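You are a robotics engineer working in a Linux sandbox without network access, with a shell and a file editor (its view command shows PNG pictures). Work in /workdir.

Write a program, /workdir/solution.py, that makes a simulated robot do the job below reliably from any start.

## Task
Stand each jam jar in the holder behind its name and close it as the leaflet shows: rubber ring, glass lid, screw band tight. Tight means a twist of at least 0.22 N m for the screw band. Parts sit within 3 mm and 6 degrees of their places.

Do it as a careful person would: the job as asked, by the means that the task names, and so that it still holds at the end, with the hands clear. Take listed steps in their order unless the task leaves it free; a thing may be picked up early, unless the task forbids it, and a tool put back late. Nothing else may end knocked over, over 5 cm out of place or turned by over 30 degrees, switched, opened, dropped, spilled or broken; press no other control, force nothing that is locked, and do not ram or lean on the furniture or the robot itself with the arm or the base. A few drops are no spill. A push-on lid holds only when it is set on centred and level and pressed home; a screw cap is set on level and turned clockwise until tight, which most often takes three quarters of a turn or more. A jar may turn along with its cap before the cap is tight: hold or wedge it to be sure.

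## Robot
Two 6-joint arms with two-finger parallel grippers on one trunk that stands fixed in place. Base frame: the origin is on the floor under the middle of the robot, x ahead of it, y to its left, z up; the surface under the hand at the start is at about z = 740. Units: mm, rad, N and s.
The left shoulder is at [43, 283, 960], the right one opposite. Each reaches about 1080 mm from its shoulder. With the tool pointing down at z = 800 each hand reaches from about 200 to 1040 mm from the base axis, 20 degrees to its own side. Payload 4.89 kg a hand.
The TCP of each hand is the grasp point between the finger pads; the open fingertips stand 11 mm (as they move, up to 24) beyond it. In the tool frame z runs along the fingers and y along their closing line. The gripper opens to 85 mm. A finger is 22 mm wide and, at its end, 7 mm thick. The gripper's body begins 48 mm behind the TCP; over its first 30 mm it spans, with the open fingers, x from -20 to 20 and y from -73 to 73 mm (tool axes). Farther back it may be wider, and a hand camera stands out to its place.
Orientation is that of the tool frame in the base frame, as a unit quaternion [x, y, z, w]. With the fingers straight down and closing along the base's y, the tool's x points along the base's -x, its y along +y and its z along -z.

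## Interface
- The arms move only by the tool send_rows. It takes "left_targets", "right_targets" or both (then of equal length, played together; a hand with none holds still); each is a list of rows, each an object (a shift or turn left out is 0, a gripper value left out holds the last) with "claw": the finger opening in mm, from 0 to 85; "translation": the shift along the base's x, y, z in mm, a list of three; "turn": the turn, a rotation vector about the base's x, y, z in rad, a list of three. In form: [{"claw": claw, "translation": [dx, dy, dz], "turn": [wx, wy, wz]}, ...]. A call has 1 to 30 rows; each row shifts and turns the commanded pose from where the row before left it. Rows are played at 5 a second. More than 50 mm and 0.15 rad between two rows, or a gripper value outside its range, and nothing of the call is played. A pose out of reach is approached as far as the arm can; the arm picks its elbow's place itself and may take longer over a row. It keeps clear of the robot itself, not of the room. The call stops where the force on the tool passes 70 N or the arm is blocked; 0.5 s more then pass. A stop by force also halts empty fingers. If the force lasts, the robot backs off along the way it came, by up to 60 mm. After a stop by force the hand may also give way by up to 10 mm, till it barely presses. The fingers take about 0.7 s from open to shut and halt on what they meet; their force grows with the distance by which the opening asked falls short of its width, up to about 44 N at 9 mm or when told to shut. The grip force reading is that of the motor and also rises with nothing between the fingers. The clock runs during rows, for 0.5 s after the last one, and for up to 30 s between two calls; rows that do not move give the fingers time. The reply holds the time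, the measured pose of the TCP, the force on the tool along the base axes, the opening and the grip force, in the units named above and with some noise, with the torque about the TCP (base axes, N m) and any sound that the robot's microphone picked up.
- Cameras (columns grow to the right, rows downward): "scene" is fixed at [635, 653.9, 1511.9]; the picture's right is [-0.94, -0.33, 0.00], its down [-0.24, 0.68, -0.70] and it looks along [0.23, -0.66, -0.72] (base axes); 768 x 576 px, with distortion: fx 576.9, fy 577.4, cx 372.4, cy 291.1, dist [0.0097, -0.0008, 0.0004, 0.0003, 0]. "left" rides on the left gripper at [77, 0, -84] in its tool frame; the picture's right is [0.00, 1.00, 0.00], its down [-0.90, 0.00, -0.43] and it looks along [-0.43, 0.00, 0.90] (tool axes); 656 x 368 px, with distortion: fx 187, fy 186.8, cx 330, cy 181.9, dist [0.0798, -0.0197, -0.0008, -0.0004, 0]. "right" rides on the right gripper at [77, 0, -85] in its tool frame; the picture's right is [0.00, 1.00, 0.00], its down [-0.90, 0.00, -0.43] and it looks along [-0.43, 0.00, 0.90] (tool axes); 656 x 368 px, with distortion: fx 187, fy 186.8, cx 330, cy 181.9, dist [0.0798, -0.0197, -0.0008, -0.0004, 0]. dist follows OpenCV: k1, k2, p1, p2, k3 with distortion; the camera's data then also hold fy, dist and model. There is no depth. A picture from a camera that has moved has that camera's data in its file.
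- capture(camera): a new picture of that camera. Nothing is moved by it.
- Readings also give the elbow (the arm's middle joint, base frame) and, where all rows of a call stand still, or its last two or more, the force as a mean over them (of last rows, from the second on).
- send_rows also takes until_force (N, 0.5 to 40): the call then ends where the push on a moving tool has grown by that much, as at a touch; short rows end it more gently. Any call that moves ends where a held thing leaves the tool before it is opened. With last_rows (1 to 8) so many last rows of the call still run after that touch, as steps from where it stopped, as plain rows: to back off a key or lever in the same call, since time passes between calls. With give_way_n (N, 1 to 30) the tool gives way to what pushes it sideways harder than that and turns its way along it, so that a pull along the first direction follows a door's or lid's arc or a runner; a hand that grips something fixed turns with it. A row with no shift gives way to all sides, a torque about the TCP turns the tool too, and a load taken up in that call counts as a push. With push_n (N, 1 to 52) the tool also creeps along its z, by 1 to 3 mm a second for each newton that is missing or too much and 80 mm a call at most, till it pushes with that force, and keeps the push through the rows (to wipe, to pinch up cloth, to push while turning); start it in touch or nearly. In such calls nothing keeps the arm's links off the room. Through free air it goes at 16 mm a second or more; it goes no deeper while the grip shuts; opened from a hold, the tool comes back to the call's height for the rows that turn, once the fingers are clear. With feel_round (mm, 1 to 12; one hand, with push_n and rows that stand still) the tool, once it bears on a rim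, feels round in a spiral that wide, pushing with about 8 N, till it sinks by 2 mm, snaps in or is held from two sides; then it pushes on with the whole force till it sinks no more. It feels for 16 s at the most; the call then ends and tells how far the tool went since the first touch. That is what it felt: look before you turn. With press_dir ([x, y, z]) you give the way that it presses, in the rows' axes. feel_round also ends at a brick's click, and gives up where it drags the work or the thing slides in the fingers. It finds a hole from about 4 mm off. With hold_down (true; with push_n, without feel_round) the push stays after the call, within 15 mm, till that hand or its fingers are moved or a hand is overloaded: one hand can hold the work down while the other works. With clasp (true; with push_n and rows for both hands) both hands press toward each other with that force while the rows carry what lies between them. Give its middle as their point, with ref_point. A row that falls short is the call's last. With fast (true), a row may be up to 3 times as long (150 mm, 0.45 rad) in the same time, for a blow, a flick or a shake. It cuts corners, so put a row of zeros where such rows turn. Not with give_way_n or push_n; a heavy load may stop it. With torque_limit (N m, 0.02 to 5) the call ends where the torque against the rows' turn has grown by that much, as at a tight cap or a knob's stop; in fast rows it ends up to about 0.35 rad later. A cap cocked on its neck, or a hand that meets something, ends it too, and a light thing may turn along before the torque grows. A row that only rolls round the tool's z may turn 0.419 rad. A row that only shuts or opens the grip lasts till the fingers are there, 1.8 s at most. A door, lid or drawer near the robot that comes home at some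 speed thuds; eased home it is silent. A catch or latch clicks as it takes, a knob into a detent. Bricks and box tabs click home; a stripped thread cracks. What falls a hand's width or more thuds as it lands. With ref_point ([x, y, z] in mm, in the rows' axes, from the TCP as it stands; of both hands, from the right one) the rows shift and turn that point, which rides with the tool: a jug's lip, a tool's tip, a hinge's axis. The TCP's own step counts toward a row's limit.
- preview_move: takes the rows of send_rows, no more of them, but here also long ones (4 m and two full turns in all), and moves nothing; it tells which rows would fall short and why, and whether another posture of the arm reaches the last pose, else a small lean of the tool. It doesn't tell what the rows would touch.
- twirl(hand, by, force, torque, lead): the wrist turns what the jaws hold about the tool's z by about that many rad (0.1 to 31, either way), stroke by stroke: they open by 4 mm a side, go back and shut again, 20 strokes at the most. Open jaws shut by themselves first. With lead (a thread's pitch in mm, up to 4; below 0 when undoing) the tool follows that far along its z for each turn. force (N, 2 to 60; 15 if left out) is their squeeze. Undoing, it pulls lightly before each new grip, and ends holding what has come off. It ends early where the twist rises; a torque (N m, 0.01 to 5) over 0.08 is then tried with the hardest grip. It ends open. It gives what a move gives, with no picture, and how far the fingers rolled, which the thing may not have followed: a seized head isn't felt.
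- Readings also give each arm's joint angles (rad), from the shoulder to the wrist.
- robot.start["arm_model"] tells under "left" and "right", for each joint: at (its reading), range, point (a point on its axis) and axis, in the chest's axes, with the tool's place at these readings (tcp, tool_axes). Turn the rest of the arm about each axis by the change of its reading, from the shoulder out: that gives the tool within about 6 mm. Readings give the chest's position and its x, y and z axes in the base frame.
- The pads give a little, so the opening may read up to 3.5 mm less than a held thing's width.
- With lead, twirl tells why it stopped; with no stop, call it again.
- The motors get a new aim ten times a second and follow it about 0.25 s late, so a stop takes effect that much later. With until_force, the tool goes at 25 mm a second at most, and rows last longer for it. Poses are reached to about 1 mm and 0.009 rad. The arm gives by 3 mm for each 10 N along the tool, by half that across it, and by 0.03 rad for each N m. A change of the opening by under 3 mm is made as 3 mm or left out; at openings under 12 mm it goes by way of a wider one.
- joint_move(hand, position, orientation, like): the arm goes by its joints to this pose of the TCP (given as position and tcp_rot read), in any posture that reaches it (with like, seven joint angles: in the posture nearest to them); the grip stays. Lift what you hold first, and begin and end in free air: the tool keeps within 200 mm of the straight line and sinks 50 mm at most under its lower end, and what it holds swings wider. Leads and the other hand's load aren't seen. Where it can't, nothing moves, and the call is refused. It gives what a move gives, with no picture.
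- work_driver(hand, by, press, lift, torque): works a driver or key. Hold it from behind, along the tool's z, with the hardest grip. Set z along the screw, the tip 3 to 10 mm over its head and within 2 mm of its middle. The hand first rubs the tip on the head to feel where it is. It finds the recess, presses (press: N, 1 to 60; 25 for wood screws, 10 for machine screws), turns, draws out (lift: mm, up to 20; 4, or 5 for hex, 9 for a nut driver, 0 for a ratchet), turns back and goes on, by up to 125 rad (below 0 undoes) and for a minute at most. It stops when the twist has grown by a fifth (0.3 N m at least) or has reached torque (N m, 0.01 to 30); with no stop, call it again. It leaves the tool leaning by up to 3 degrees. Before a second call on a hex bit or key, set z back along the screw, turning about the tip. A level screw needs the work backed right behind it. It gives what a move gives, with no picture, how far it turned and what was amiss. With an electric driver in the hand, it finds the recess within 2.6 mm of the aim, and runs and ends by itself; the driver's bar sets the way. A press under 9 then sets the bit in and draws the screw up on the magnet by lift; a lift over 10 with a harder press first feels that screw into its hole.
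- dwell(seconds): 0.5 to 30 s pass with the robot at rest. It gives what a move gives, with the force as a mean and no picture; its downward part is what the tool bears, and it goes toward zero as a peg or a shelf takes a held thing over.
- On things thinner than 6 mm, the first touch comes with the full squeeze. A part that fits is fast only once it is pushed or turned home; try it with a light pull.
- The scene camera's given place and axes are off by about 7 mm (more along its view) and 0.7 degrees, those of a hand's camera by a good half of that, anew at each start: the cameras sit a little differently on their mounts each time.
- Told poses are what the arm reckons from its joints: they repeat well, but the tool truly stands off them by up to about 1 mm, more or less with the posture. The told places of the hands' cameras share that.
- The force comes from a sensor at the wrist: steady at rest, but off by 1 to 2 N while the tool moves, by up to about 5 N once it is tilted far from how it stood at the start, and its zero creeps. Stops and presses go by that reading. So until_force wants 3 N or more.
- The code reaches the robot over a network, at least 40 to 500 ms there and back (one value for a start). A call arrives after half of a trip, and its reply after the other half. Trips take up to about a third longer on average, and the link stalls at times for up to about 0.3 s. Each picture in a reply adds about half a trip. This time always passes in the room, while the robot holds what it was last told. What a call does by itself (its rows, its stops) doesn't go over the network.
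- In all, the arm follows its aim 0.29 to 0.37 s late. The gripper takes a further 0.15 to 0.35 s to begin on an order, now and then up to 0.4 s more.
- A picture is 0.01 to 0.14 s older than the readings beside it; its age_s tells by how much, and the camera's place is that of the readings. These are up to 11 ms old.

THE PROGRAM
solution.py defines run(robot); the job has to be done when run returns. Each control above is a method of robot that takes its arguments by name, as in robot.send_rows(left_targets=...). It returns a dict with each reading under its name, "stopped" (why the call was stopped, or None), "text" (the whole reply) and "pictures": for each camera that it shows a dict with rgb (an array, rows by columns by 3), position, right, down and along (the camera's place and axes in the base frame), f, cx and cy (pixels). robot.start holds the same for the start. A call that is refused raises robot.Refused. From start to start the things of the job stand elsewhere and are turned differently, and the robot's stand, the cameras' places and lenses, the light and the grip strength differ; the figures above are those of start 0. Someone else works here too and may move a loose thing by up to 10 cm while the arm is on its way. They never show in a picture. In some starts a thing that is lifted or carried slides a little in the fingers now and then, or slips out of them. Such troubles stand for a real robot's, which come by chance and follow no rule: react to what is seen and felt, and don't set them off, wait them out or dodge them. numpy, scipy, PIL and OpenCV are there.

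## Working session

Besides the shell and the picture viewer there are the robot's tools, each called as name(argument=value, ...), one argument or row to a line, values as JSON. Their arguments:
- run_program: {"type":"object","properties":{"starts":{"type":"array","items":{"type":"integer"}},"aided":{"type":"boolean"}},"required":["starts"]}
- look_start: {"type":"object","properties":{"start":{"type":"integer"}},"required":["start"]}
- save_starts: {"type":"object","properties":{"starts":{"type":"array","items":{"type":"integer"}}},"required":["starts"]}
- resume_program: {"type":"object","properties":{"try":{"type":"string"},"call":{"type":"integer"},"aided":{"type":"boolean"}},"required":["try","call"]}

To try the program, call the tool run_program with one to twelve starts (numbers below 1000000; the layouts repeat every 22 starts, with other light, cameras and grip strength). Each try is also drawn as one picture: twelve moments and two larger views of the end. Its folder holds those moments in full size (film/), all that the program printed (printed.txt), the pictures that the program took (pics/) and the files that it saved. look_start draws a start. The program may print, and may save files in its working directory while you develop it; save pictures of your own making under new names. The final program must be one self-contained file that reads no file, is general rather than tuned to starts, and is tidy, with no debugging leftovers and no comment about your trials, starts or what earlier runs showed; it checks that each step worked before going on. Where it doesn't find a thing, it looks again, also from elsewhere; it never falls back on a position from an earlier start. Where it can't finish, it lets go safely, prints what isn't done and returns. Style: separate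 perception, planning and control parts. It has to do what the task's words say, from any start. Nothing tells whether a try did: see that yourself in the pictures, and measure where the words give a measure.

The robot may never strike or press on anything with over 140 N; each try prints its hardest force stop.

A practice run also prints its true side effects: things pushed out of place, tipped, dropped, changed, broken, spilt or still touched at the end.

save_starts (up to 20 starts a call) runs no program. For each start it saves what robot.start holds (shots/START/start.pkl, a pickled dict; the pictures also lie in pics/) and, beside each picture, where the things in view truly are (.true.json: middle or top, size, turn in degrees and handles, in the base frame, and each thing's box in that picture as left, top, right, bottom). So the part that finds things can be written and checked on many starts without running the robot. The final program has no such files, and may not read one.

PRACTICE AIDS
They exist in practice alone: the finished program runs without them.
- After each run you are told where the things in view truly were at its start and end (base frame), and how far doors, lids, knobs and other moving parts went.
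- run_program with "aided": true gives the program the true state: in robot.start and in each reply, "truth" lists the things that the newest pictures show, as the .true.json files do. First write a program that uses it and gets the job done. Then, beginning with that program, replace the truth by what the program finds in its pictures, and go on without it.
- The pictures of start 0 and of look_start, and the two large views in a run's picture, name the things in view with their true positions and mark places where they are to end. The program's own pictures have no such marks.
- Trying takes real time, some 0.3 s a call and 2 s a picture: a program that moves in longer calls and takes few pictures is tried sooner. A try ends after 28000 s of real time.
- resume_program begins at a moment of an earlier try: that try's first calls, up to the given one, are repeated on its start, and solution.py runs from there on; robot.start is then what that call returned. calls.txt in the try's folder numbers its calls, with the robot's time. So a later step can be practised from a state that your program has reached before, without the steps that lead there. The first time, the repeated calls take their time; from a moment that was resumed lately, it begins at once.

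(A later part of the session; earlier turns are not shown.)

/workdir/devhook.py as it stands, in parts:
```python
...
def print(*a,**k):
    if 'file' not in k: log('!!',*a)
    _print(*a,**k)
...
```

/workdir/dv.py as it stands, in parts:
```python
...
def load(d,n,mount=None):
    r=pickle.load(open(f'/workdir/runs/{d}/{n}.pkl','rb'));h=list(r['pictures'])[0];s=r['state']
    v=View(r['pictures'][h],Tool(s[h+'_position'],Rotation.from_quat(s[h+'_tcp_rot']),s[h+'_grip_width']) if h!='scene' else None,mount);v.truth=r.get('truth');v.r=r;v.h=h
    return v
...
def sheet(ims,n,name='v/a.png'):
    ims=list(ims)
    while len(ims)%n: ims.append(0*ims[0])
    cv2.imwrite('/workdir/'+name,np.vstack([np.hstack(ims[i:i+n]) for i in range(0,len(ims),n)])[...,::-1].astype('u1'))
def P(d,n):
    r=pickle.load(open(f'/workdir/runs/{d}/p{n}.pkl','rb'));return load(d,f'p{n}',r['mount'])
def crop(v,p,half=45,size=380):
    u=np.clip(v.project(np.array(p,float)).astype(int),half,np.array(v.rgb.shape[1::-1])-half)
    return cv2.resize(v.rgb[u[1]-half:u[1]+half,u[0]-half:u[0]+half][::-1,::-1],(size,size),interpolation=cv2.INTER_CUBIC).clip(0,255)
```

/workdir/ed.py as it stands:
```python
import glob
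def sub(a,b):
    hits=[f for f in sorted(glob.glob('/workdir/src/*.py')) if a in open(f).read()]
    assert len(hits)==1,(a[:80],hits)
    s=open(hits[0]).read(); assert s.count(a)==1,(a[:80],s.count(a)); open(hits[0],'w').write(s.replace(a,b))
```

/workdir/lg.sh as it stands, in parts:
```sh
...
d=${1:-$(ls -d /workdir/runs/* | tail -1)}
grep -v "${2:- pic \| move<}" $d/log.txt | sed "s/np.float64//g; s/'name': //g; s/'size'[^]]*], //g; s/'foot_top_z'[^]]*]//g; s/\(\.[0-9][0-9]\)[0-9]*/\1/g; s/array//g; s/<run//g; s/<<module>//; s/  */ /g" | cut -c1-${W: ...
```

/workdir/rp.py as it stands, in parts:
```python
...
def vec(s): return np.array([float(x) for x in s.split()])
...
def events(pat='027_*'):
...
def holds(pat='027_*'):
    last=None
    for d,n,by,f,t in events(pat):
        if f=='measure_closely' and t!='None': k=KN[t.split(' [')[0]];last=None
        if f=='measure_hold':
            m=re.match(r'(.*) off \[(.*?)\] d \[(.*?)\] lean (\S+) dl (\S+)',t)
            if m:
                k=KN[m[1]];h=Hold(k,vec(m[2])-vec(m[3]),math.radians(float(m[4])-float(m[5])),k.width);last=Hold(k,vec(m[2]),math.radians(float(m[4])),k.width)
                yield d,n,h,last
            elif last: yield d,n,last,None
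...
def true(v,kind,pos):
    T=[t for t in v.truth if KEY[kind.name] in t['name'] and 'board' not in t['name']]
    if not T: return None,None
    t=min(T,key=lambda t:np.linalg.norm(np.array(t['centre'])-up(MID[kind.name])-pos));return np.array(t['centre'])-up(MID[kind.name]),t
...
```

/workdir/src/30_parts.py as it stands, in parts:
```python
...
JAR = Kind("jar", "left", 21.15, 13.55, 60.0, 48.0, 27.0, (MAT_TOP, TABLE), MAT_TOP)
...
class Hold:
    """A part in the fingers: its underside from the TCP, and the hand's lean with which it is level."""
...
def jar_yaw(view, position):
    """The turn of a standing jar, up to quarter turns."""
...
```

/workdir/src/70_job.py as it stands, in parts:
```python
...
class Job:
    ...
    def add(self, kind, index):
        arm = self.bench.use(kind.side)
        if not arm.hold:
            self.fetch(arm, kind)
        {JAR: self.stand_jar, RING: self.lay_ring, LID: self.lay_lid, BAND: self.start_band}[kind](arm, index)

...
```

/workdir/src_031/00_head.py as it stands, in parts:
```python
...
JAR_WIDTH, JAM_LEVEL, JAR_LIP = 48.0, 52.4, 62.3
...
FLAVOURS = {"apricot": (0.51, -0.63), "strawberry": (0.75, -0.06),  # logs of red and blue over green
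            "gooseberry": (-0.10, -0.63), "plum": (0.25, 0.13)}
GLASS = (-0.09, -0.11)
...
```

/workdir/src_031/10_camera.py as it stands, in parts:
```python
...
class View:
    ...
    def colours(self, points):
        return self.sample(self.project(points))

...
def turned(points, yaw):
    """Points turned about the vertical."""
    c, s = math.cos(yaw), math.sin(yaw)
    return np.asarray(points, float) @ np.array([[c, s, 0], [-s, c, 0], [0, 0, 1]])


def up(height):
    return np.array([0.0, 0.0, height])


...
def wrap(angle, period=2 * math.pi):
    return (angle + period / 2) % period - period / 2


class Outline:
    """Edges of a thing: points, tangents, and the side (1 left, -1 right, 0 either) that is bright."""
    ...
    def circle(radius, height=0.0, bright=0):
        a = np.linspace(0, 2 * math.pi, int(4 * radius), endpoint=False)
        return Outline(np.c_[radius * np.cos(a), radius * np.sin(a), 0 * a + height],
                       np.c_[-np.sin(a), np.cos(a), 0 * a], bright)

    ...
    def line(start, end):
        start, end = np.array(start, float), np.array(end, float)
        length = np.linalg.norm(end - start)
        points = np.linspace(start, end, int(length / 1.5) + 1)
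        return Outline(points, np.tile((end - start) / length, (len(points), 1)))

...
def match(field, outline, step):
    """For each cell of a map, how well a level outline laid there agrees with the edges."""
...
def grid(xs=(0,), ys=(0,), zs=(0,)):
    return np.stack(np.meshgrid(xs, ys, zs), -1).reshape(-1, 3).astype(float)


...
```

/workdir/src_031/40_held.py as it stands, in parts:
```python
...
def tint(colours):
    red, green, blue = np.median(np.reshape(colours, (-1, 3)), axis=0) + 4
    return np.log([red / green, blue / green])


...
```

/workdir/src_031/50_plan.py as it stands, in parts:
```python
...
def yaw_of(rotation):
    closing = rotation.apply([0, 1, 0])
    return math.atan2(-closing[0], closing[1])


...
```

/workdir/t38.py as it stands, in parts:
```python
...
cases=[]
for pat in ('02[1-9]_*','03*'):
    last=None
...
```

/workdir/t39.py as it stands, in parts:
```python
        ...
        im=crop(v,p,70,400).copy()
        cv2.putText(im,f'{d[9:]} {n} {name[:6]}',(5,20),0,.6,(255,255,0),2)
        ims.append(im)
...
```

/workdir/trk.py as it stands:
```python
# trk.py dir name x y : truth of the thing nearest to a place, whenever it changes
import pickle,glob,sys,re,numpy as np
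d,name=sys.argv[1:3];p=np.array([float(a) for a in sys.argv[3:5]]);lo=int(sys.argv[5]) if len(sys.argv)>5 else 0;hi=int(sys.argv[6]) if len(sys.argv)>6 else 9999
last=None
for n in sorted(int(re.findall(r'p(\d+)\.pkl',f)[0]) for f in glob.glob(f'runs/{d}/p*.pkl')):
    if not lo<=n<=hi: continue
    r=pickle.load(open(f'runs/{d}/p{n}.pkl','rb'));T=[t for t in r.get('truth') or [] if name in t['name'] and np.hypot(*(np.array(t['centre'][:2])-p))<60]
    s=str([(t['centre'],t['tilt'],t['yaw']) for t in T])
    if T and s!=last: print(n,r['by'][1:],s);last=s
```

View /workdir/v/a.png

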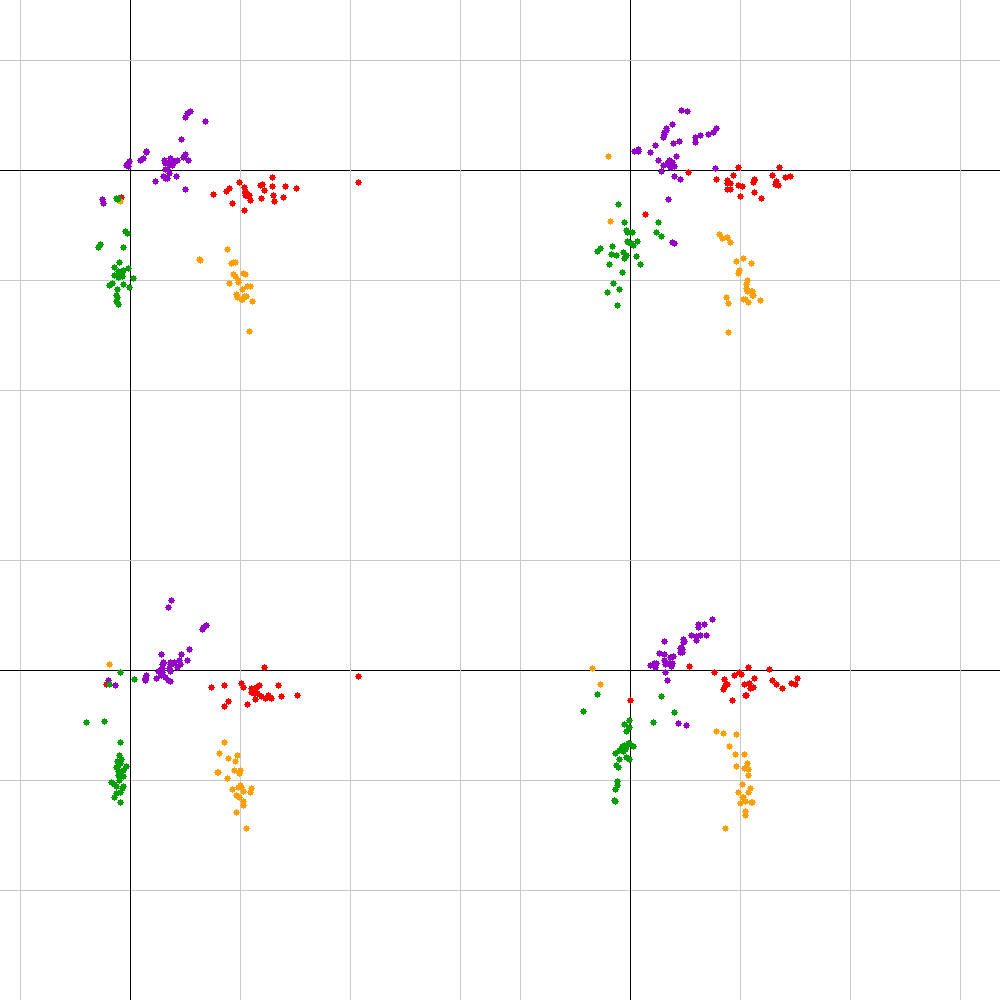

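```bash
cd /workdir; cat > t41.py <<'E'
from rp import *
cases=pickle.load(open('jarcases.pkl','rb'))
def hue(cols,glass,g=2.2):
    white=np.median(glass,0)/np.exp([GLASS[0],0,GLASS[1]])
    r,gr,b=((cols/white)**g).mean(0)
    return np.degrees(np.arctan2(3**.5*(gr-b),2*r-gr-b)), (max(r,gr,b)-min(r,gr,b))/max(r,gr,b)
H={}
for d,n,off,lean,name,yaw,t in cases:
    if d=='027_start20': continue
    v=P(d,n)
    Y=yaw_of(v.tool.rotation)
    W=lambda p: v.colours(turned(p+off,Y)+v.tool.position)
    jam=W(grid((-24,), np.arange(-13.0, 13.5), np.arange(42.0, 46.5)))
    mouth=W(grid(np.arange(2,10.), np.arange(-7.0, 7.5), (JAM_LEVEL,)))
    glass=W(Outline.circle(18.5,60).points)
    for g in (1,2.2):
      for k,c in (('front',jam),('mouth',mouth),('both',np.r_[jam,mouth])):
        H.setdefault((g,k,name[:4]),[]).append(hue(c,glass,g))
for k in sorted(H): print(k,len(H[k]),np.round(np.percentile(np.array(H[k])[:,0],[0,10,50,90,100])),np.round(np.percentile(np.array(H[k])[:,1],[0,50,100]),2))
E
python3 t41.py
```

```text
(1, 'both', 'apri') 24 [19. 20. 22. 24. 26.] [0.59 0.65 0.7 ]
(1, 'both', 'goos') 24 [62. 63. 66. 69. 70.] [0.29 0.39 0.47]
(1, 'both', 'plum') 33 [-34. -29. -12.  -3.  10.] [0.12 0.2  0.27]
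(1, 'both', 'stra') 26 [ 1.  4.  5.  6. 10.] [0.4  0.52 0.61]
(1, 'front', 'apri') 24 [19. 21. 22. 24. 25.] [0.57 0.66 0.73]
(1, 'front', 'goos') 24 [61. 63. 66. 69. 70.] [0.31 0.41 0.47]
(1, 'front', 'plum') 33 [-35. -21.  -3.  13.  24.] [0.09 0.19 0.31]
(1, 'front', 'stra') 26 [-0.  4.  6.  8. 12.] [0.38 0.53 0.68]
(1, 'mouth', 'apri') 24 [19. 19. 21. 24. 28.] [0.55 0.65 0.7 ]
(1, 'mouth', 'goos') 24 [59. 60. 64. 69. 70.] [0.24 0.36 0.49]
(1, 'mouth', 'plum') 33 [-50. -35. -24.  -8.   7.] [0.12 0.22 0.34]
(1, 'mouth', 'stra') 26 [-0.  2.  3.  6.  7.] [0.27 0.51 0.61]
(2.2, 'both', 'apri') 24 [12. 12. 14. 15. 17.] [0.86 0.9  0.94]
(2.2, 'both', 'goos') 24 [63. 64. 68. 72. 73.] [0.53 0.67 0.75]
(2.2, 'both', 'plum') 33 [-31. -27. -11.   0.   9.] [0.23 0.4  0.53]
(2.2, 'both', 'stra') 26 [1. 2. 3. 5. 7.] [0.67 0.81 0.9 ]
(2.2, 'front', 'apri') 24 [12. 12. 14. 16. 17.] [0.84 0.91 0.94]
(2.2, 'front', 'goos') 24 [62. 65. 68. 72. 73.] [0.55 0.69 0.75]
(2.2, 'front', 'plum') 33 [-31. -20.  -1.  11.  23.] [0.19 0.37 0.55]
(2.2, 'front', 'stra') 26 [-0.  3.  4.  5.  8.] [0.65 0.81 0.92]
(2.2, 'mouth', 'apri') 24 [12. 12. 13. 15. 18.] [0.83 0.9  0.93]
(2.2, 'mouth', 'goos') 24 [58. 61. 65. 72. 73.] [0.45 0.63 0.77]
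(2.2, 'mouth', 'plum') 33 [-50. -32. -22.  -7.   6.] [0.23 0.42 0.61]
(2.2, 'mouth', 'stra') 26 [-0.  1.  2.  4.  5.] [0.5  0.81 0.89]
```

```bash
cd /workdir; cat > t42.py <<'E'
from rp import *
cases=[]
for pat in ('02[1-9]_*','03*'):
    for d,n,by,f,t in events(pat):
        if f=='measure_closely' and t.startswith('jar') and d!='027_start20':
            m=re.match(r'jar \[(.*?)\] sh (\S+) yaw (\S+)',t)
            v=P(d,n);pos=vec(m[1]);p,T=true(v,JAR,pos)
            if T: cases.append((d,n,pos,math.radians(float(m[3])),T['name']))
pickle.dump(cases,open('jarclose.pkl','wb'));print(len(cases))
ims=[];seen=set()
for d,n,pos,yaw,name in cases:
    if name[:4] in('plum','stra') and d[:3]=='031' and (d,name) not in seen:
        seen.add((d,name))
        im=crop(P(d,n),pos+up(45),50,260).copy();cv2.putText(im,f'{d[9:]} {n} {name[:6]}',(5,20),0,.6,(255,255,0),2);ims.append(im)
sheet(ims,6)
E
python3 t42.py
```

```text
111
```

View /workdir/v/a.png

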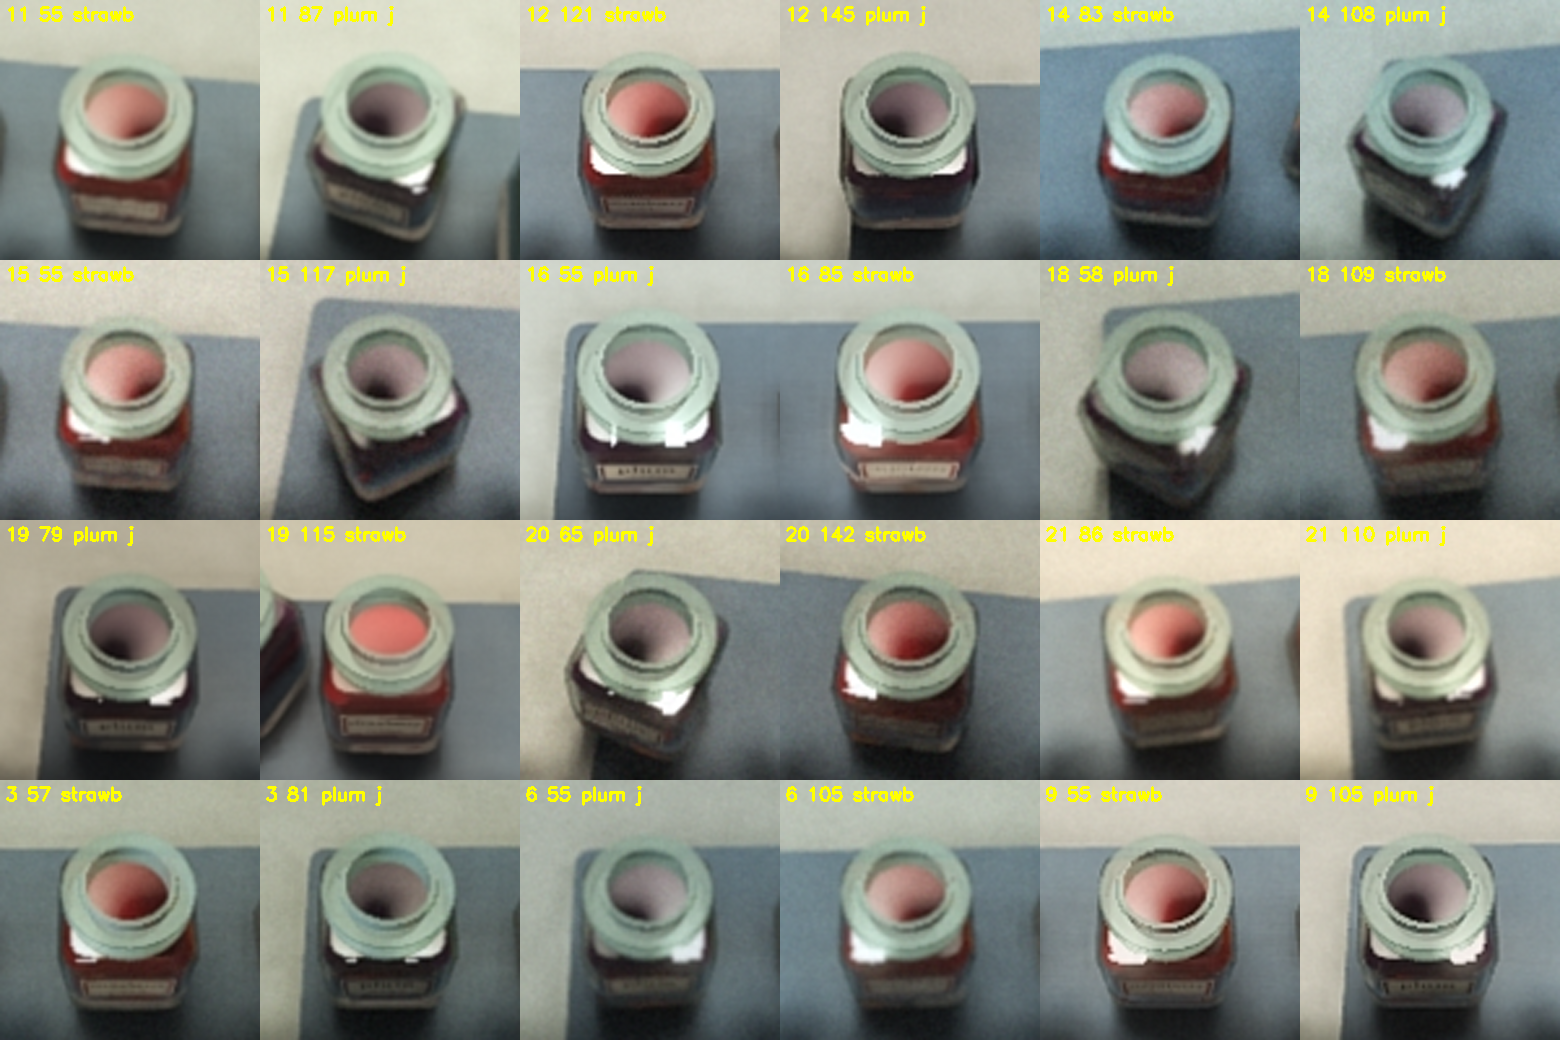

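```bash
cd /workdir; cat > t43.py <<'E'
from rp import *
C={'stra':(255,0,0),'plum':(150,0,200),'apri':(255,160,0),'goos':(0,160,0)}
ims=[np.full((500,500,3),255,'u1') for _ in range(6)]
U=lambda t:(int(130+220*t[0]),int(170-220*t[1]))
for im in ims:
    for g in np.arange(-1.5,2,.5):
        cv2.line(im,U((g,-2)),U((g,2)),(0,0,0) if g==0 else (200,200,200));cv2.line(im,U((-2,g)),U((2,g)),(0,0,0) if g==0 else (200,200,200))
def feats(v,pos,yaw):
    W=lambda p: v.colours(turned(p,yaw)+pos)
    eye=turned(v.origin-pos,-yaw)
    glass=W(Outline.circle(18.5,60).points)
    wb=tint(glass)-GLASS
    pts=grid(np.arange(-11,11.1),np.arange(-11,11.1),(JAM_LEVEL,));pts=pts[np.hypot(*pts.T[:2])<11]
    thr=pts+(eye-pts)*(JAR_LIP-JAM_LEVEL)/(eye[2]-JAM_LEVEL);pts=pts[np.hypot(*thr.T[:2])<11.5]
    mouth=W(pts)
    q=max(range(4),key=lambda k:turned(eye,-k*np.pi/2)[0])
    front=W(turned(grid((24,), np.arange(-13.0, 13.5), np.arange(41.0, 45.5)),q*np.pi/2))
    dark=mouth[mouth[:,1]<=np.percentile(mouth[:,1],25)]
    return tint(mouth)-wb,tint(dark)-wb,tint(front)-wb
H={}
for d,n,pos,yaw,name in pickle.load(open('jarclose.pkl','rb')):
    for i,x in enumerate(feats(P(d,n),pos,yaw)): cv2.circle(ims[i],U(x),3,C[name[:4]],-1);H.setdefault((i,name[:4]),[]).append(x)
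for d,n,off,lean,name,yaw,t in pickle.load(open('jarcases.pkl','rb')):
    if d=='027_start20': continue
    v=P(d,n);Y=yaw_of(v.tool.rotation)
    for i,x in enumerate(feats(v,v.tool.position+turned(off,Y),Y)): cv2.circle(ims[3+i],U(x),3,C[name[:4]],-1);H.setdefault((3+i,name[:4]),[]).append(x)
for k in sorted(H): print(k,np.mean(H[k],0),np.min(H[k],0),np.max(H[k],0))
sheet(ims,3)
E
python3 t43.py
```

```text
(0, 'apri') [ 0.2  -0.34] [ 0.12 -0.51] [ 0.32 -0.23]
(0, 'goos') [-0.02 -0.37] [-0.07 -0.61] [ 0.01 -0.28]
(0, 'plum') [0.16 0.01] [ 0.11 -0.07] [0.3  0.15]
(0, 'stra') [ 0.45 -0.09] [ 0.29 -0.13] [ 0.9  -0.05]
(1, 'apri') [ 0.33 -0.48] [ 0.18 -0.68] [ 0.53 -0.36]
(1, 'goos') [-0.03 -0.45] [-0.1 -0.7] [ 0.03 -0.26]
(1, 'plum') [0.2  0.03] [ 0.11 -0.06] [0.29 0.15]
(1, 'stra') [ 0.71 -0.08] [ 0.38 -0.12] [ 1.07 -0.03]
(2, 'apri') [ 0.42 -0.4 ] [ 0.33 -0.54] [ 0.49 -0.28]
(2, 'goos') [ 0.04 -0.36] [-0.02 -0.5 ] [ 0.21 -0.25]
(2, 'plum') [ 0.14 -0.04] [ 0.02 -0.14] [0.29 0.09]
(2, 'stra') [ 0.46 -0.12] [ 0.29 -0.2 ] [0.79 0.02]
(3, 'apri') [ 0.5  -0.47] [ 0.38 -0.72] [ 0.57 -0.27]
(3, 'goos') [-0.03 -0.38] [-0.07 -0.59] [ 0.01 -0.21]
(3, 'plum') [0.2  0.07] [ 0.11 -0.05] [0.37 0.23]
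(3, 'stra') [ 0.54 -0.06] [ 0.27 -0.13] [1.32 0.01]
(4, 'apri') [ 0.46 -0.36] [ 0.38 -0.72] [ 0.57 -0.15]
(4, 'goos') [-0.02 -0.38] [-0.07 -0.58] [ 0.02 -0.21]
(4, 'plum') [0.19 0.06] [ 0.13 -0.04] [0.27 0.14]
(4, 'stra') [ 0.53 -0.05] [ 0.29 -0.13] [1.32 0.02]
(5, 'apri') [ 0.47 -0.48] [ 0.38 -0.72] [ 0.55 -0.33]
(5, 'goos') [-0.03 -0.46] [-0.07 -0.58] [ 0.01 -0.31]
(5, 'plum') [ 0.17 -0.  ] [ 0.06 -0.07] [0.3  0.16]
(5, 'stra') [ 0.56 -0.11] [ 0.35 -0.18] [1.02 0.  ]
```

View /workdir/v/a.png

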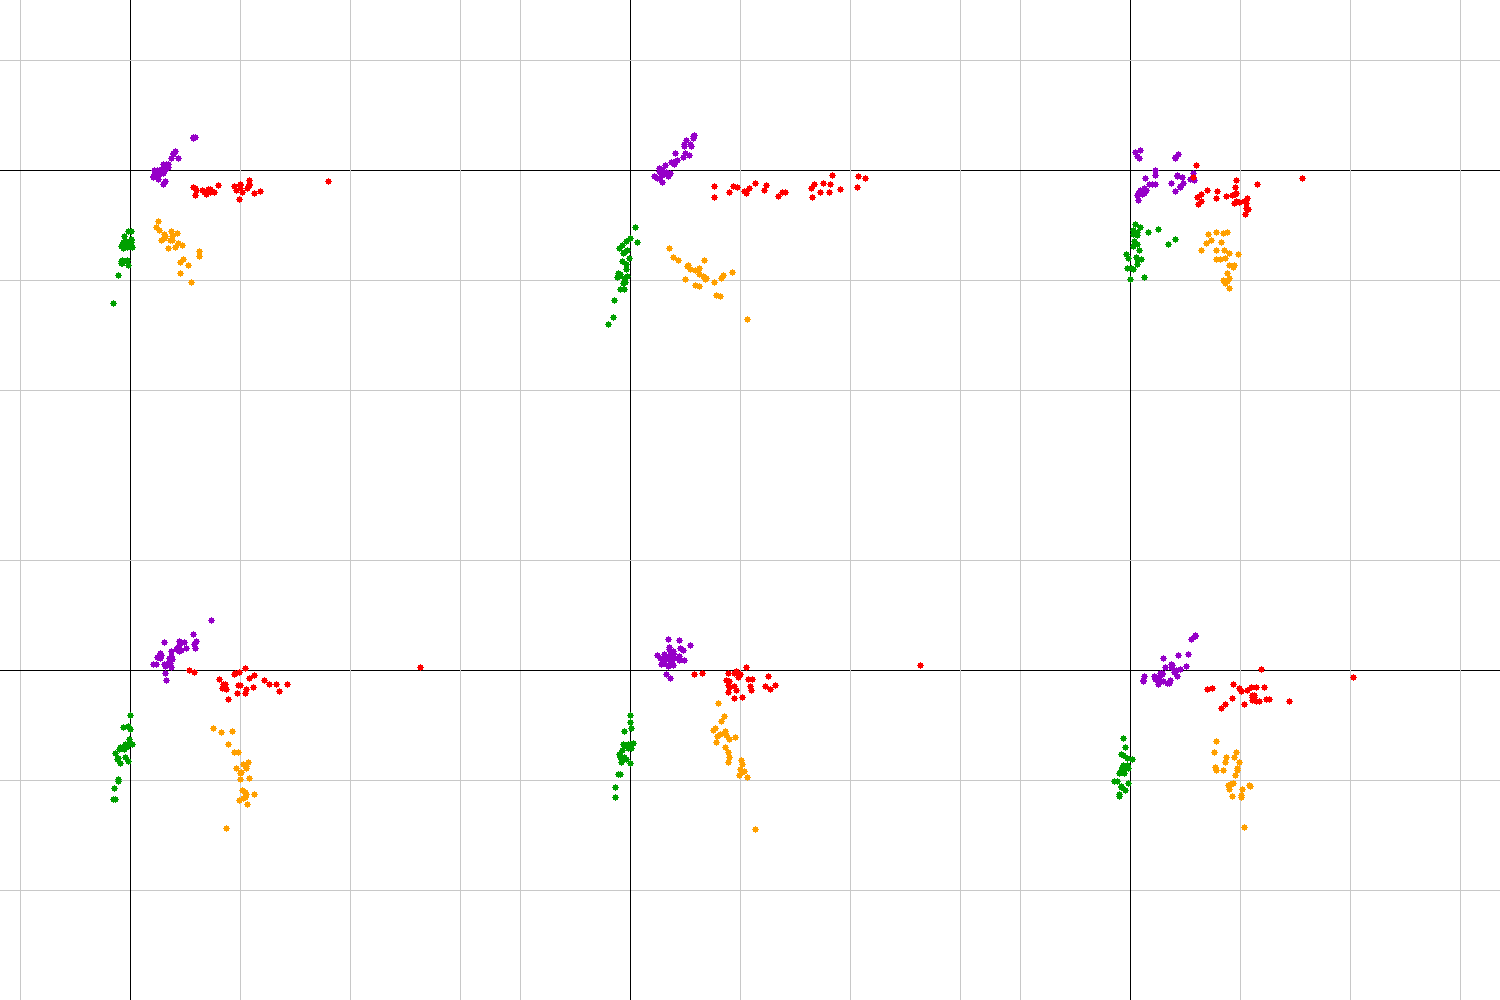

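```bash
cd /workdir; cat > e1.py <<'E'
from ed import sub
sub('''def read_jar(view, hold):
    """The flavour of the jar in the fingers, and whether its label faces the camera."""
    def front(heights):
        points = grid((-JAR_WIDTH / 2,), np.arange(-13.0, 13.5), heights) + hold.offset
        return view.colours(turned(points, yaw_of(view.tool.rotation)) + view.tool.position)

    jam, label = front(np.arange(42.0, 46.5)), front(np.arange(23.0, 37.0))
    flavour = min(FLAVOURS, key=lambda name: np.linalg.norm(tint(jam) - FLAVOURS[name]))
    return flavour, bool(np.percentile(label[:, 2], 70) > 1.7 * np.median(jam[:, 2]) + 10)
''','''def jam_tint(view, colours, position):
    """The tint of jam against that of its jar's rim, which takes out the camera's colour cast."""
    return tint(colours) - tint(view.colours(Outline.circle(18.5, JAR.height).points + position))


def jam_in_mouth(view, position):
    """The tint of the jam in a standing jar, where it reflects least."""
    points = grid(np.arange(-11, 11.1), np.arange(-11, 11.1), (JAM_LEVEL,))
    eye = view.origin - position
    through = points + (eye - points) * (JAR_LIP - JAM_LEVEL) / (eye[2] - JAM_LEVEL)
    shown = (np.hypot(*points.T[:2]) < 11) & (np.hypot(*through.T[:2]) < 11.5)
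    colours = view.colours(points[shown] + position)
    return jam_tint(view, colours[colours[:, 1] <= np.percentile(colours[:, 1], 25)], position)


def read_jar(view, hold, earlier):
    """The flavour of the jar in the fingers, and whether its label faces the camera.

    The jam's tint behind the glass is taken together with the one that was seen earlier in the mouth.
    """
    yaw = yaw_of(view.tool.rotation)
    position = view.tool.position + turned(hold.offset, yaw)
    jam, label = (view.colours(turned(grid((-JAR_WIDTH / 2,), np.arange(-13.0, 13.5), heights), yaw) + position)
                  for heights in (np.arange(42.0, 46.5), np.arange(23.0, 37.0)))
    red, blue = (jam_tint(view, jam, position) + earlier) / 2 - REFLECTION
    flavour = min(JAM_HUES, key=lambda name: abs(wrap(math.atan2(blue, red) - JAM_HUES[name])))
    return flavour, bool(np.percentile(label[:, 2], 70) > 1.7 * np.median(jam[:, 2]) + 10)
''')
sub('''GLASS = (-0.09, -0.11)
''','''GLASS = (-0.09, -0.11)
REFLECTION = (0.17, 0.0)  # tint of the lamp's reflection against the glass, and each jam's direction from it
JAM_HUES = {"apricot": -0.85, "strawberry": 0.0, "gooseberry": -1.85, "plum": 0.8}
''')
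sub('''        part.yaw = jar_yaw(view, part.position)
''','''        part.yaw, part.jam = jar_yaw(view, part.position), jam_in_mouth(view, part.position)
''')
sub('''    slope: float = 0.0      # of a leaning ring, which rises in the direction of its yaw
''','''    slope: float = 0.0      # of a leaning ring, which rises in the direction of its yaw
    jam: np.ndarray = None  # tint of a jar's jam
''')
E
python3 e1.py; cat > t44.py <<'E'
from rp import *
cl=pickle.load(open('jarclose.pkl','rb'));H={}
for d,n,off,lean,name,yaw,t in pickle.load(open('jarcases.pkl','rb')):
    c=[x for x in cl if x[0]==d and x[1]<n]
    if not c: continue
    c=c[-1];assert c[4]==name
    e=jam_in_mouth(P(d,c[1]),c[2]);v=P(d,n);h=Hold(JAR,off,lean,48)
    Y=yaw_of(v.tool.rotation);pos=v.tool.position+turned(off,Y)
    jam=v.colours(turned(grid((-24,), np.arange(-13.0, 13.5), np.arange(42.0, 46.5)),Y)+pos)
    lab=v.colours(turned(grid((-24,), np.arange(-13.0, 13.5), np.arange(23.0, 37)),Y)+pos)
    x=(jam_tint(v,jam,pos)+e)/2-REFLECTION
    H.setdefault(name[:4],[]).append([np.arctan2(x[1],x[0]),np.hypot(*x)])
    r=read_jar(v,h,e)
    tl=abs(wrap(math.radians(yaw+90)-Y,np.pi))<.7
    H.setdefault(('label',bool(tl)),[]).append([np.percentile(lab[:,2],70)/(1.7*np.median(jam[:,2])+10),0])
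    if r[0][:4]!=name[:4] or r[1]!=tl: print(d,n,name,r,tl)
for k in H: print(k,len(H[k]),np.percentile(H[k],[0,10,50,90,100],axis=0).T.tolist().__repr__()[:0],*np.percentile(H[k],[0,10,50,90,100],axis=0).T)
E
python3 t44.py
```

```text
stra 26  [-0.06 -0.02  0.02  0.09  0.17] [0.38 0.44 0.59 0.72 0.86]
('label', True) 77  [1.22 1.4  1.61 2.01 2.22] [0. 0. 0. 0. 0.]
apri 24  [-0.95 -0.94 -0.89 -0.77 -0.68] [0.37 0.44 0.51 0.59 0.66]
plum 33  [0.67 0.76 0.9  1.07 1.36] [0.08 0.11 0.18 0.23 0.35]
goos 24  [-2.02 -1.95 -1.89 -1.86 -1.83] [0.23 0.29 0.37 0.44 0.55]
('label', False) 30  [0.41 0.46 0.6  0.79 0.93] [0. 0. 0. 0. 0.]
```

```bash
cd /workdir; cat > e1.py <<'E'
from ed import sub
sub('REFLECTION = (0.17, 0.0)  # tint of the lamp\'s reflection against the glass, and each jam\'s direction from it\nJAM_HUES = {"apricot": -0.85, "strawberry": 0.0, "gooseberry": -1.85, "plum": 0.8}',
'REFLECTION = (0.13, -0.04)      # the lamp\'s tint against the glass, and each jam\'s direction from it\nJAM_HUES = {"apricot": -0.77, "strawberry": 0.08, "gooseberry": -1.8, "plum": 0.87}')
sub('> 1.7 * np.median(jam[:, 2]) + 10)','> 1.8 * np.median(jam[:, 2]) + 11)')
E
python3 e1.py; python3 t44.py; sed -n '285,425p' runs/031_start15/log.txt | grep -v " move<\| pic " | sed "s/np.float64//g; s/\(\.[0-9][0-9]\)[0-9]*/\1/g; s/  */ /g" | cut -c1-230
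```

```text
stra 26  [0.02 0.04 0.09 0.15 0.23] [0.42 0.48 0.63 0.76 0.91]
('label', True) 77  [1.22 1.4  1.61 2.01 2.22] [0. 0. 0. 0. 0.]
apri 24  [-0.85 -0.83 -0.76 -0.65 -0.57] [0.37 0.44 0.51 0.59 0.65]
plum 33  [0.71 0.77 0.88 0.99 1.13] [0.14 0.17 0.23 0.29 0.4 ]
goos 24  [-1.95 -1.87 -1.81 -1.76 -1.75] [0.18 0.24 0.32 0.39 0.5 ]
('label', False) 30  [0.41 0.46 0.6  0.79 0.93] [0. 0. 0. 0. 0.]
 = measure_closely rubber ring [835.63 239.18 760. ] sh 0.97 yaw 0 slope 0 | true-est [-0.63 0.82 0. ] tilt 0 yaw -95.0 rubbe
#225 t377.3 l feel<fetch<add [835.5, 239.2, 776.5] [0.0, 0.0, 0.0] F [1.4, 1.2, 0.8] Mz 0.02 w 56.1 0.0 
#226 t378.9 l grip<pinch_lightly<fetch [835.5, 239.3, 776.5] [0.0, 0.0, 0.0] F [1.5, 0.9, 0.8] Mz 0.02 w 42.0 0.0 
#227 t380.4 l grip<pinch_lightly<fetch [835.5, 239.3, 776.5] [0.0, 0.0, 0.0] F [1.6, 1.1, 0.8] Mz 0.02 w 47.3 0.2 
#228 t381.8 l grip<pinch_lightly<fetch [835.5, 239.3, 776.5] [0.0, 0.0, 0.0] F [1.5, 0.9, 0.9] Mz 0.01 w 42.0 0.1 
#229 t383.2 l grip<pinch_lightly<fetch [835.5, 239.3, 776.5] [0.0, 0.0, 0.0] F [1.4, 1.1, 0.9] Mz 0.02 w 47.3 0.1 
#230 t384.8 l grip<pinch_lightly<fetch [835.5, 239.3, 776.6] [0.0, 0.0, 0.0] F [1.7, 1.0, 0.8] Mz 0.02 w 42.0 2.9 
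#231 t386.4 l grip<pinch_lightly<fetch [835.5, 239.3, 776.5] [0.0, 0.0, 0.0] F [1.6, 0.9, 0.4] Mz 0.02 w 48.0 0.2 
#232 t388.0 l grip<pinch_lightly<fetch [835.5, 239.3, 776.5] [0.0, 0.0, 0.0] F [1.6, 1.1, 0.6] Mz 0.02 w 42.0 0.9 
 = measure_hold rubber ring off [ 0.46 -0.17 -17.87] d [ 0.33 -0.17 -1.37] lean 0.0 dl 0.0 | true-est [-0.96 -0.13 0.37] tilt 0 yaw -95.0 rubbe
 = measure_hold None
!! Setback: a rubber ring slipped out of the fingers.
 = measure_hold None
#241 t403.6 l grip<release<put_back [835.2, 239.1, 791.7] [0.3, 0.2, -0.1] F [0.9, -0.3, 0.3] Mz 0.03 w 53.9 0.1 
 = find_parts rubber ring [842. 319. 760.]1.00 [828. -11. 740.]0.86 [744. 3. 760.]0.52
 = measure_closely rubber ring [842.02 319.14 760. ] sh 0.96 yaw 0 slope 0 | true-est [-0.02 -0.14 0. ] tilt 0 yaw -95.0 rubbe
#251 t417.8 l feel<fetch<add [842.7, 318.9, 777.2] [-0.2, -0.2, 0.2] F [1.7, 0.9, 1.3] Mz 0.03 w 56.3 0.0 
#252 t419.8 l grip<pinch_lightly<fetch [842.8, 318.9, 777.2] [-0.2, -0.2, 0.2] F [1.8, 1.1, 1.5] Mz 0.03 w 42.5 0.1 
#253 t421.4 l grip<pinch_lightly<fetch [842.7, 318.9, 777.2] [-0.2, -0.2, 0.2] F [1.7, 1.1, 1.6] Mz 0.03 w 47.3 0.1 
#254 t422.9 l grip<pinch_lightly<fetch [842.7, 318.9, 777.2] [-0.2, -0.2, 0.2] F [1.8, 1.1, 1.3] Mz 0.03 w 42.0 2.7 
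#255 t424.3 l grip<pinch_lightly<fetch [842.7, 318.9, 777.2] [-0.2, -0.2, 0.2] F [1.8, 1.2, 1.4] Mz 0.03 w 46.9 0.2 
#256 t425.7 l grip<pinch_lightly<fetch [842.7, 318.9, 777.2] [-0.2, -0.2, 0.2] F [1.7, 1.1, 1.6] Mz 0.03 w 42.0 0.1 
#257 t427.2 l grip<pinch_lightly<fetch [842.7, 318.9, 777.2] [-0.2, -0.2, 0.2] F [1.8, 1.2, 1.7] Mz 0.04 w 47.3 0.1 
#258 t428.6 l grip<pinch_lightly<fetch [842.7, 318.9, 777.2] [-0.2, -0.2, 0.2] F [1.9, 1.3, 1.2] Mz 0.03 w 42.0 0.3 
#259 t430.0 l grip<pinch_lightly<fetch [842.7, 318.9, 777.2] [-0.2, -0.2, 0.2] F [1.8, 1.2, 1.6] Mz 0.03 w 47.3 0.2 
#260 t431.4 l grip<pinch_lightly<fetch [842.7, 318.9, 777.2] [-0.2, -0.2, 0.2] F [1.8, 1.0, 1.1] Mz 0.03 w 42.0 0.0 
#261 t432.7 l grip<pinch_lightly<fetch [842.8, 318.9, 777.2] [-0.2, -0.2, 0.2] F [1.8, 1.3, 1.5] Mz 0.04 w 47.3 0.0 
#262 t434.3 l grip<pinch_lightly<fetch [842.7, 318.9, 777.3] [-0.2, -0.2, 0.2] F [1.9, 1.1, 1.4] Mz 0.03 w 42.0 3.1 
#263 t435.9 l grip<pinch_lightly<fetch [842.7, 318.9, 777.2] [-0.2, -0.2, 0.2] F [1.7, 1.0, 1.4] Mz 0.03 w 46.9 0.0 
#264 t437.4 l grip<pinch_lightly<fetch [842.7, 318.9, 777.2] [-0.2, -0.2, 0.2] F [1.9, 1.0, 1.3] Mz 0.03 w 42.0 0.4 
 = measure_hold rubber ring off [ -0.24 -0.04 -18.21] d [ 0.44 -0.04 -1.01] lean 0.0 dl 0.0 | true-est [-0.45 -0.06 0.51] tilt 0 yaw -95.0 rubbe
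 = measure_hold rubber ring off [ -0.34 -0.24 -23.81] d [-0.1 -0.2 -5.59] lean 0.0 dl 0.0 | true-est [-1.25 0.83 0.71] tilt 1 yaw -97.0 rubbe
 = read_pocket ['jar'] [747.61 -44.31] | true-est [-0.61 0.31 0. ] tilt 0 yaw -93.0 apric
#272 t451.5 l press<sink<lay_ring [747.9, -44.4, 834.9] [-2.1, -0.2, -0.1] F [0.8, 0.0, 0.6] Mz 0.04 w 42.0 0.0 
#273 t453.4 l press<sink<lay_ring [748.0, -44.3, 832.6] [-2.1, -0.2, -0.1] F [0.4, 1.4, 4.4] Mz 0.03 w 42.0 1.5 
#274 t455.4 l press<sink<lay_ring [748.0, -44.3, 832.6] [-2.1, -0.2, -0.1] F [0.4, 1.6, 4.6] Mz 0.03 w 42.0 0.4 
#275 t457.4 l grip<release<leave [748.0, -44.3, 832.6] [-2.1, -0.1, -0.1] F [1.3, 1.2, 0.5] Mz 0.03 w 53.2 0.1 
 = read_pocket ['jar'] [747.54 -44.22] | true-est [-0.54 0.22 0. ] tilt 0 yaw -93.0 apric
!! Setback: the pocket for apricot now holds jar.
 = find_parts rubber ring [828. -11. 740.]0.87 [746. 1. 760.]0.58
 = measure_closely rubber ring [829.08 -11.48 740. ] sh 0.91 yaw 0 slope 0 | true-est [-1.08 0.48 0. ] tilt 180 yaw 84.0 rubbe
#284 t472.8 l feel<fetch<add [829.5, -28.3, 776.5] [0.3, 0.1, 0.1] F [1.8, 0.6, 1.2] Mz 0.04 w 23.5 0.1 
#286 t475.7 l feel<fetch<add [829.1, -28.1, 764.5] [-0.1, 0.1, 0.1] F [0.5, -0.3, 1.3] Mz 0.03 w 23.5 0.0 
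#287 t477.5 l grip<fetch<add [829.1, -28.1, 764.9] [-0.1, -0.3, -0.2] F [1.1, 0.0, 1.5] Mz 0.03 w 7.9 42.8 
 = measure_hold rubber ring off [ 0.61 16.86 -24.63] d [0.64 0.24 0.27] lean 0.0 dl 0.0 | true-est [-0.45 -0.06 -0.07] tilt 179 yaw 83.0 rubbe
 = measure_hold rubber ring off [ 0.75 16.88 -24.8 ] d [ 0.14 0.02 -0.17] lean 0.0 dl 0.0 | true-est [-0.66 0.26 0.2 ] tilt 179 yaw 81.0 rubbe
 = read_pocket ['jar'] [747.71 -44.3 ] | true-est [-0.71 0.3 0. ] tilt 0 yaw -93.0 apric
#302 t496.3 l press<sink<lay_ring [746.0, -60.6, 839.0] [-2.1, -0.0, -0.6] F [0.6, 1.7, 4.6] Mz 0.03 w 7.9 42.8 
#303 t498.3 l press<sink<lay_ring [746.0, -60.6, 839.0] [-2.1, -0.0, -0.6] F [0.6, 1.6, 4.7] Mz 0.04 w 7.9 43.0 
#304 t500.3 l grip<release<leave [746.0, -60.6, 839.1] [-2.1, -0.0, -0.6] F [0.6, 0.9, 0.6] Mz 0.03 w 18.0 0.1 
 = read_pocket ['jar', 'ring'] [747.66 -44.16] | true-est [-0.66 0.16 0. ] tilt 180 yaw 79.0 rubbe
 = ring_offset [-0.6 0.02]
 = find_parts rubber ring [746. 1. 760.]0.60
 = find_parts rubber ring 
 = find_parts rubber ring 
 = find_parts rubber ring 
 = find_parts rubber ring 
 = find_parts rubber ring [772. -26. 760.]0.49
 = find_holder H(698.8,-2.1,-2.3) true [698.0, -2.0] -2.0
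 = refine_holder H(698.8,-2.1,-2.3) true [698.0, -2.0] -2.0 sh 0.94
#323 t536.2 l feel<sweep<search [595.5, 2.3, 796.3] [87.4, 0.2, -0.2] F [1.4, 0.0, 1.1] Mz 0.04 w 0.0 34.4 
#324 t543.0 l feel<sweep<search [742.7, -3.6, 796.7] [87.4, 0.2, -0.2] F [0.9, 0.3, 0.0] Mz 0.03 w 0.0 34.9 
#325 t546.6 l feel<sweep<search [805.0, -6.2, 796.4] [87.4, 0.2, -0.2] F [0.9, 0.9, 0.2] Mz 0.04 w 0.0 34.8 
#328 t555.9 l feel<sweep<search [706.7, -100.7, 795.7] [-2.2, -0.3, 0.1] F [1.0, -0.1, 1.1] Mz 0.03 w 0.0 35.0 
#329 t562.6 l feel<sweep<search [711.6, 44.0, 795.4] [-2.2, -0.3, 0.1] F [1.6, 0.4, 0.8] Mz 0.02 w 0.0 35.6 
#330 t565.8 l feel<sweep<search [714.0, 95.4, 795.7] [-2.2, -0.3, 0.1] F [1.5, 0.2, 0.7] Mz 0.02 w 0.0 34.8 
!! Setback: no rubber ring was found.
 = find_parts rubber ring 
```

```bash
cd /workdir; python3 trk.py 031_start15 ring 790 0 265 480 2>&1 | cut -c1-200 | head -40; grep -n " pic " runs/031_start15/log.txt | sed -n '/#26[0-9]\|#27[0-9]\|#3[0-5][0-9]/p' | cut -c1-80 | tr '\n' ';'
```

```text
266 ['still_holds', 'check_hold'] [([828.0, -11.0, 742.0], 180, 84.0)]
269 ['look_into', 'lay_ring'] [([822.0, -47.0, 841.0], 1, -97.0), ([828.0, -11.0, 742.0], 180, 84.0)]
278 ['look_into', 'centre_ring'] [([828.0, -11.0, 742.0], 180, 84.0)]
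289 ['still_holds', 'check_hold'] [([829.0, -11.0, 766.0], 179, 83.0)]
292 ['look_into', 'lay_ring'] [([825.0, -30.0, 842.0], 179, 81.0)]
335:#266 pic left look<still_holds<check_hold;339:#269 pic left look<look_into<lay_ring;350:#278 pic left look<look_into<centre_ring;386:#307 pic left look<look_into<centre_ring;390:#309 pic left look<search<choose;393:#311 pic left look<search<choose;396:#313 pic left look<search<choose;399:#315 pic left look<search<choose;402:#317 pic left look<search<choose;405:#319 pic left look<search<choose;408:#321 pic left look<locate<sweep;423:#333 pic left look<search<choose;426:#335 pic left look<search<choose;429:#337 pic left look<search<choose;432:#339 pic left look<search<choose;435:#341 pic left look<search<choose;438:#343 pic left look<search<choose;441:#345 pic left look<locate<sweep;456:#357 pic left look<search<choose;459:#359 pic left look<search<choose;
```

```bash
cd /workdir; cat > t45.py <<'E'
from rp import *
d='031_start15';ims=[]
for n in (269,278,307,309,313,317,321,337,339,341,343,345):
    v=P(d,n);im=crop(v,[748,-10,790],80,400).copy();cv2.putText(im,f'{n}',(5,20),0,.6,(255,255,0),2);ims.append(im)
    print(n,[(t['centre'],t['tilt'],t['yaw']) for t in v.truth if 'ring' in t['name']],len(v.truth))
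sheet(ims,4)
E
python3 t45.py
```

```text
269 [([670.0, 41.0, 814.0], 0, -97.0), ([822.0, -47.0, 841.0], 1, -97.0), ([828.0, -11.0, 742.0], 180, 84.0), ([667.0, -42.0, 814.0], 0, -97.0)] 16
278 [([670.0, 41.0, 814.0], 0, -97.0), ([793.0, -63.0, 760.0], 66, -72.0), ([828.0, -11.0, 742.0], 180, 84.0), ([667.0, -42.0, 814.0], 0, -97.0)] 16
307 [([670.0, 41.0, 814.0], 0, -97.0), ([793.0, -65.0, 760.0], 67, -71.0), ([747.0, -44.0, 814.0], 180, 79.0), ([667.0, -42.0, 814.0], 0, -97.0)] 16
309 [([670.0, 41.0, 814.0], 0, -97.0), ([793.0, -65.0, 760.0], 67, -71.0), ([747.0, -44.0, 814.0], 180, 79.0), ([667.0, -42.0, 814.0], 0, -97.0)] 16
313 [([670.0, 41.0, 814.0], 0, -97.0), ([793.0, -65.0, 760.0], 67, -71.0), ([747.0, -44.0, 814.0], 180, 79.0), ([667.0, -42.0, 814.0], 0, -97.0)] 16
317 [([670.0, 41.0, 814.0], 0, -97.0), ([793.0, -65.0, 760.0], 67, -71.0), ([747.0, -44.0, 814.0], 180, 79.0), ([667.0, -42.0, 814.0], 0, -97.0)] 16
321 [([670.0, 41.0, 814.0], 0, -97.0), ([793.0, -65.0, 760.0], 67, -71.0), ([747.0, -44.0, 814.0], 180, 79.0), ([667.0, -42.0, 814.0], 0, -97.0)] 16
337 [([670.0, 41.0, 814.0], 0, -97.0), ([793.0, -65.0, 760.0], 67, -71.0), ([747.0, -44.0, 814.0], 180, 79.0), ([667.0, -42.0, 814.0], 0, -97.0)] 16
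339 [([670.0, 41.0, 814.0], 0, -97.0), ([793.0, -65.0, 760.0], 67, -71.0), ([747.0, -44.0, 814.0], 180, 79.0), ([667.0, -42.0, 814.0], 0, -97.0)] 16
341 [([670.0, 41.0, 814.0], 0, -97.0), ([793.0, -65.0, 760.0], 67, -71.0), ([747.0, -44.0, 814.0], 180, 79.0), ([667.0, -42.0, 814.0], 0, -97.0)] 16
343 [([670.0, 41.0, 814.0], 0, -97.0), ([793.0, -65.0, 760.0], 67, -71.0), ([747.0, -44.0, 814.0], 180, 79.0), ([667.0, -42.0, 814.0], 0, -97.0)] 16
345 [([670.0, 41.0, 814.0], 0, -97.0), ([793.0, -65.0, 760.0], 67, -71.0), ([747.0, -44.0, 814.0], 180, 79.0), ([667.0, -42.0, 814.0], 0, -97.0)] 16
```

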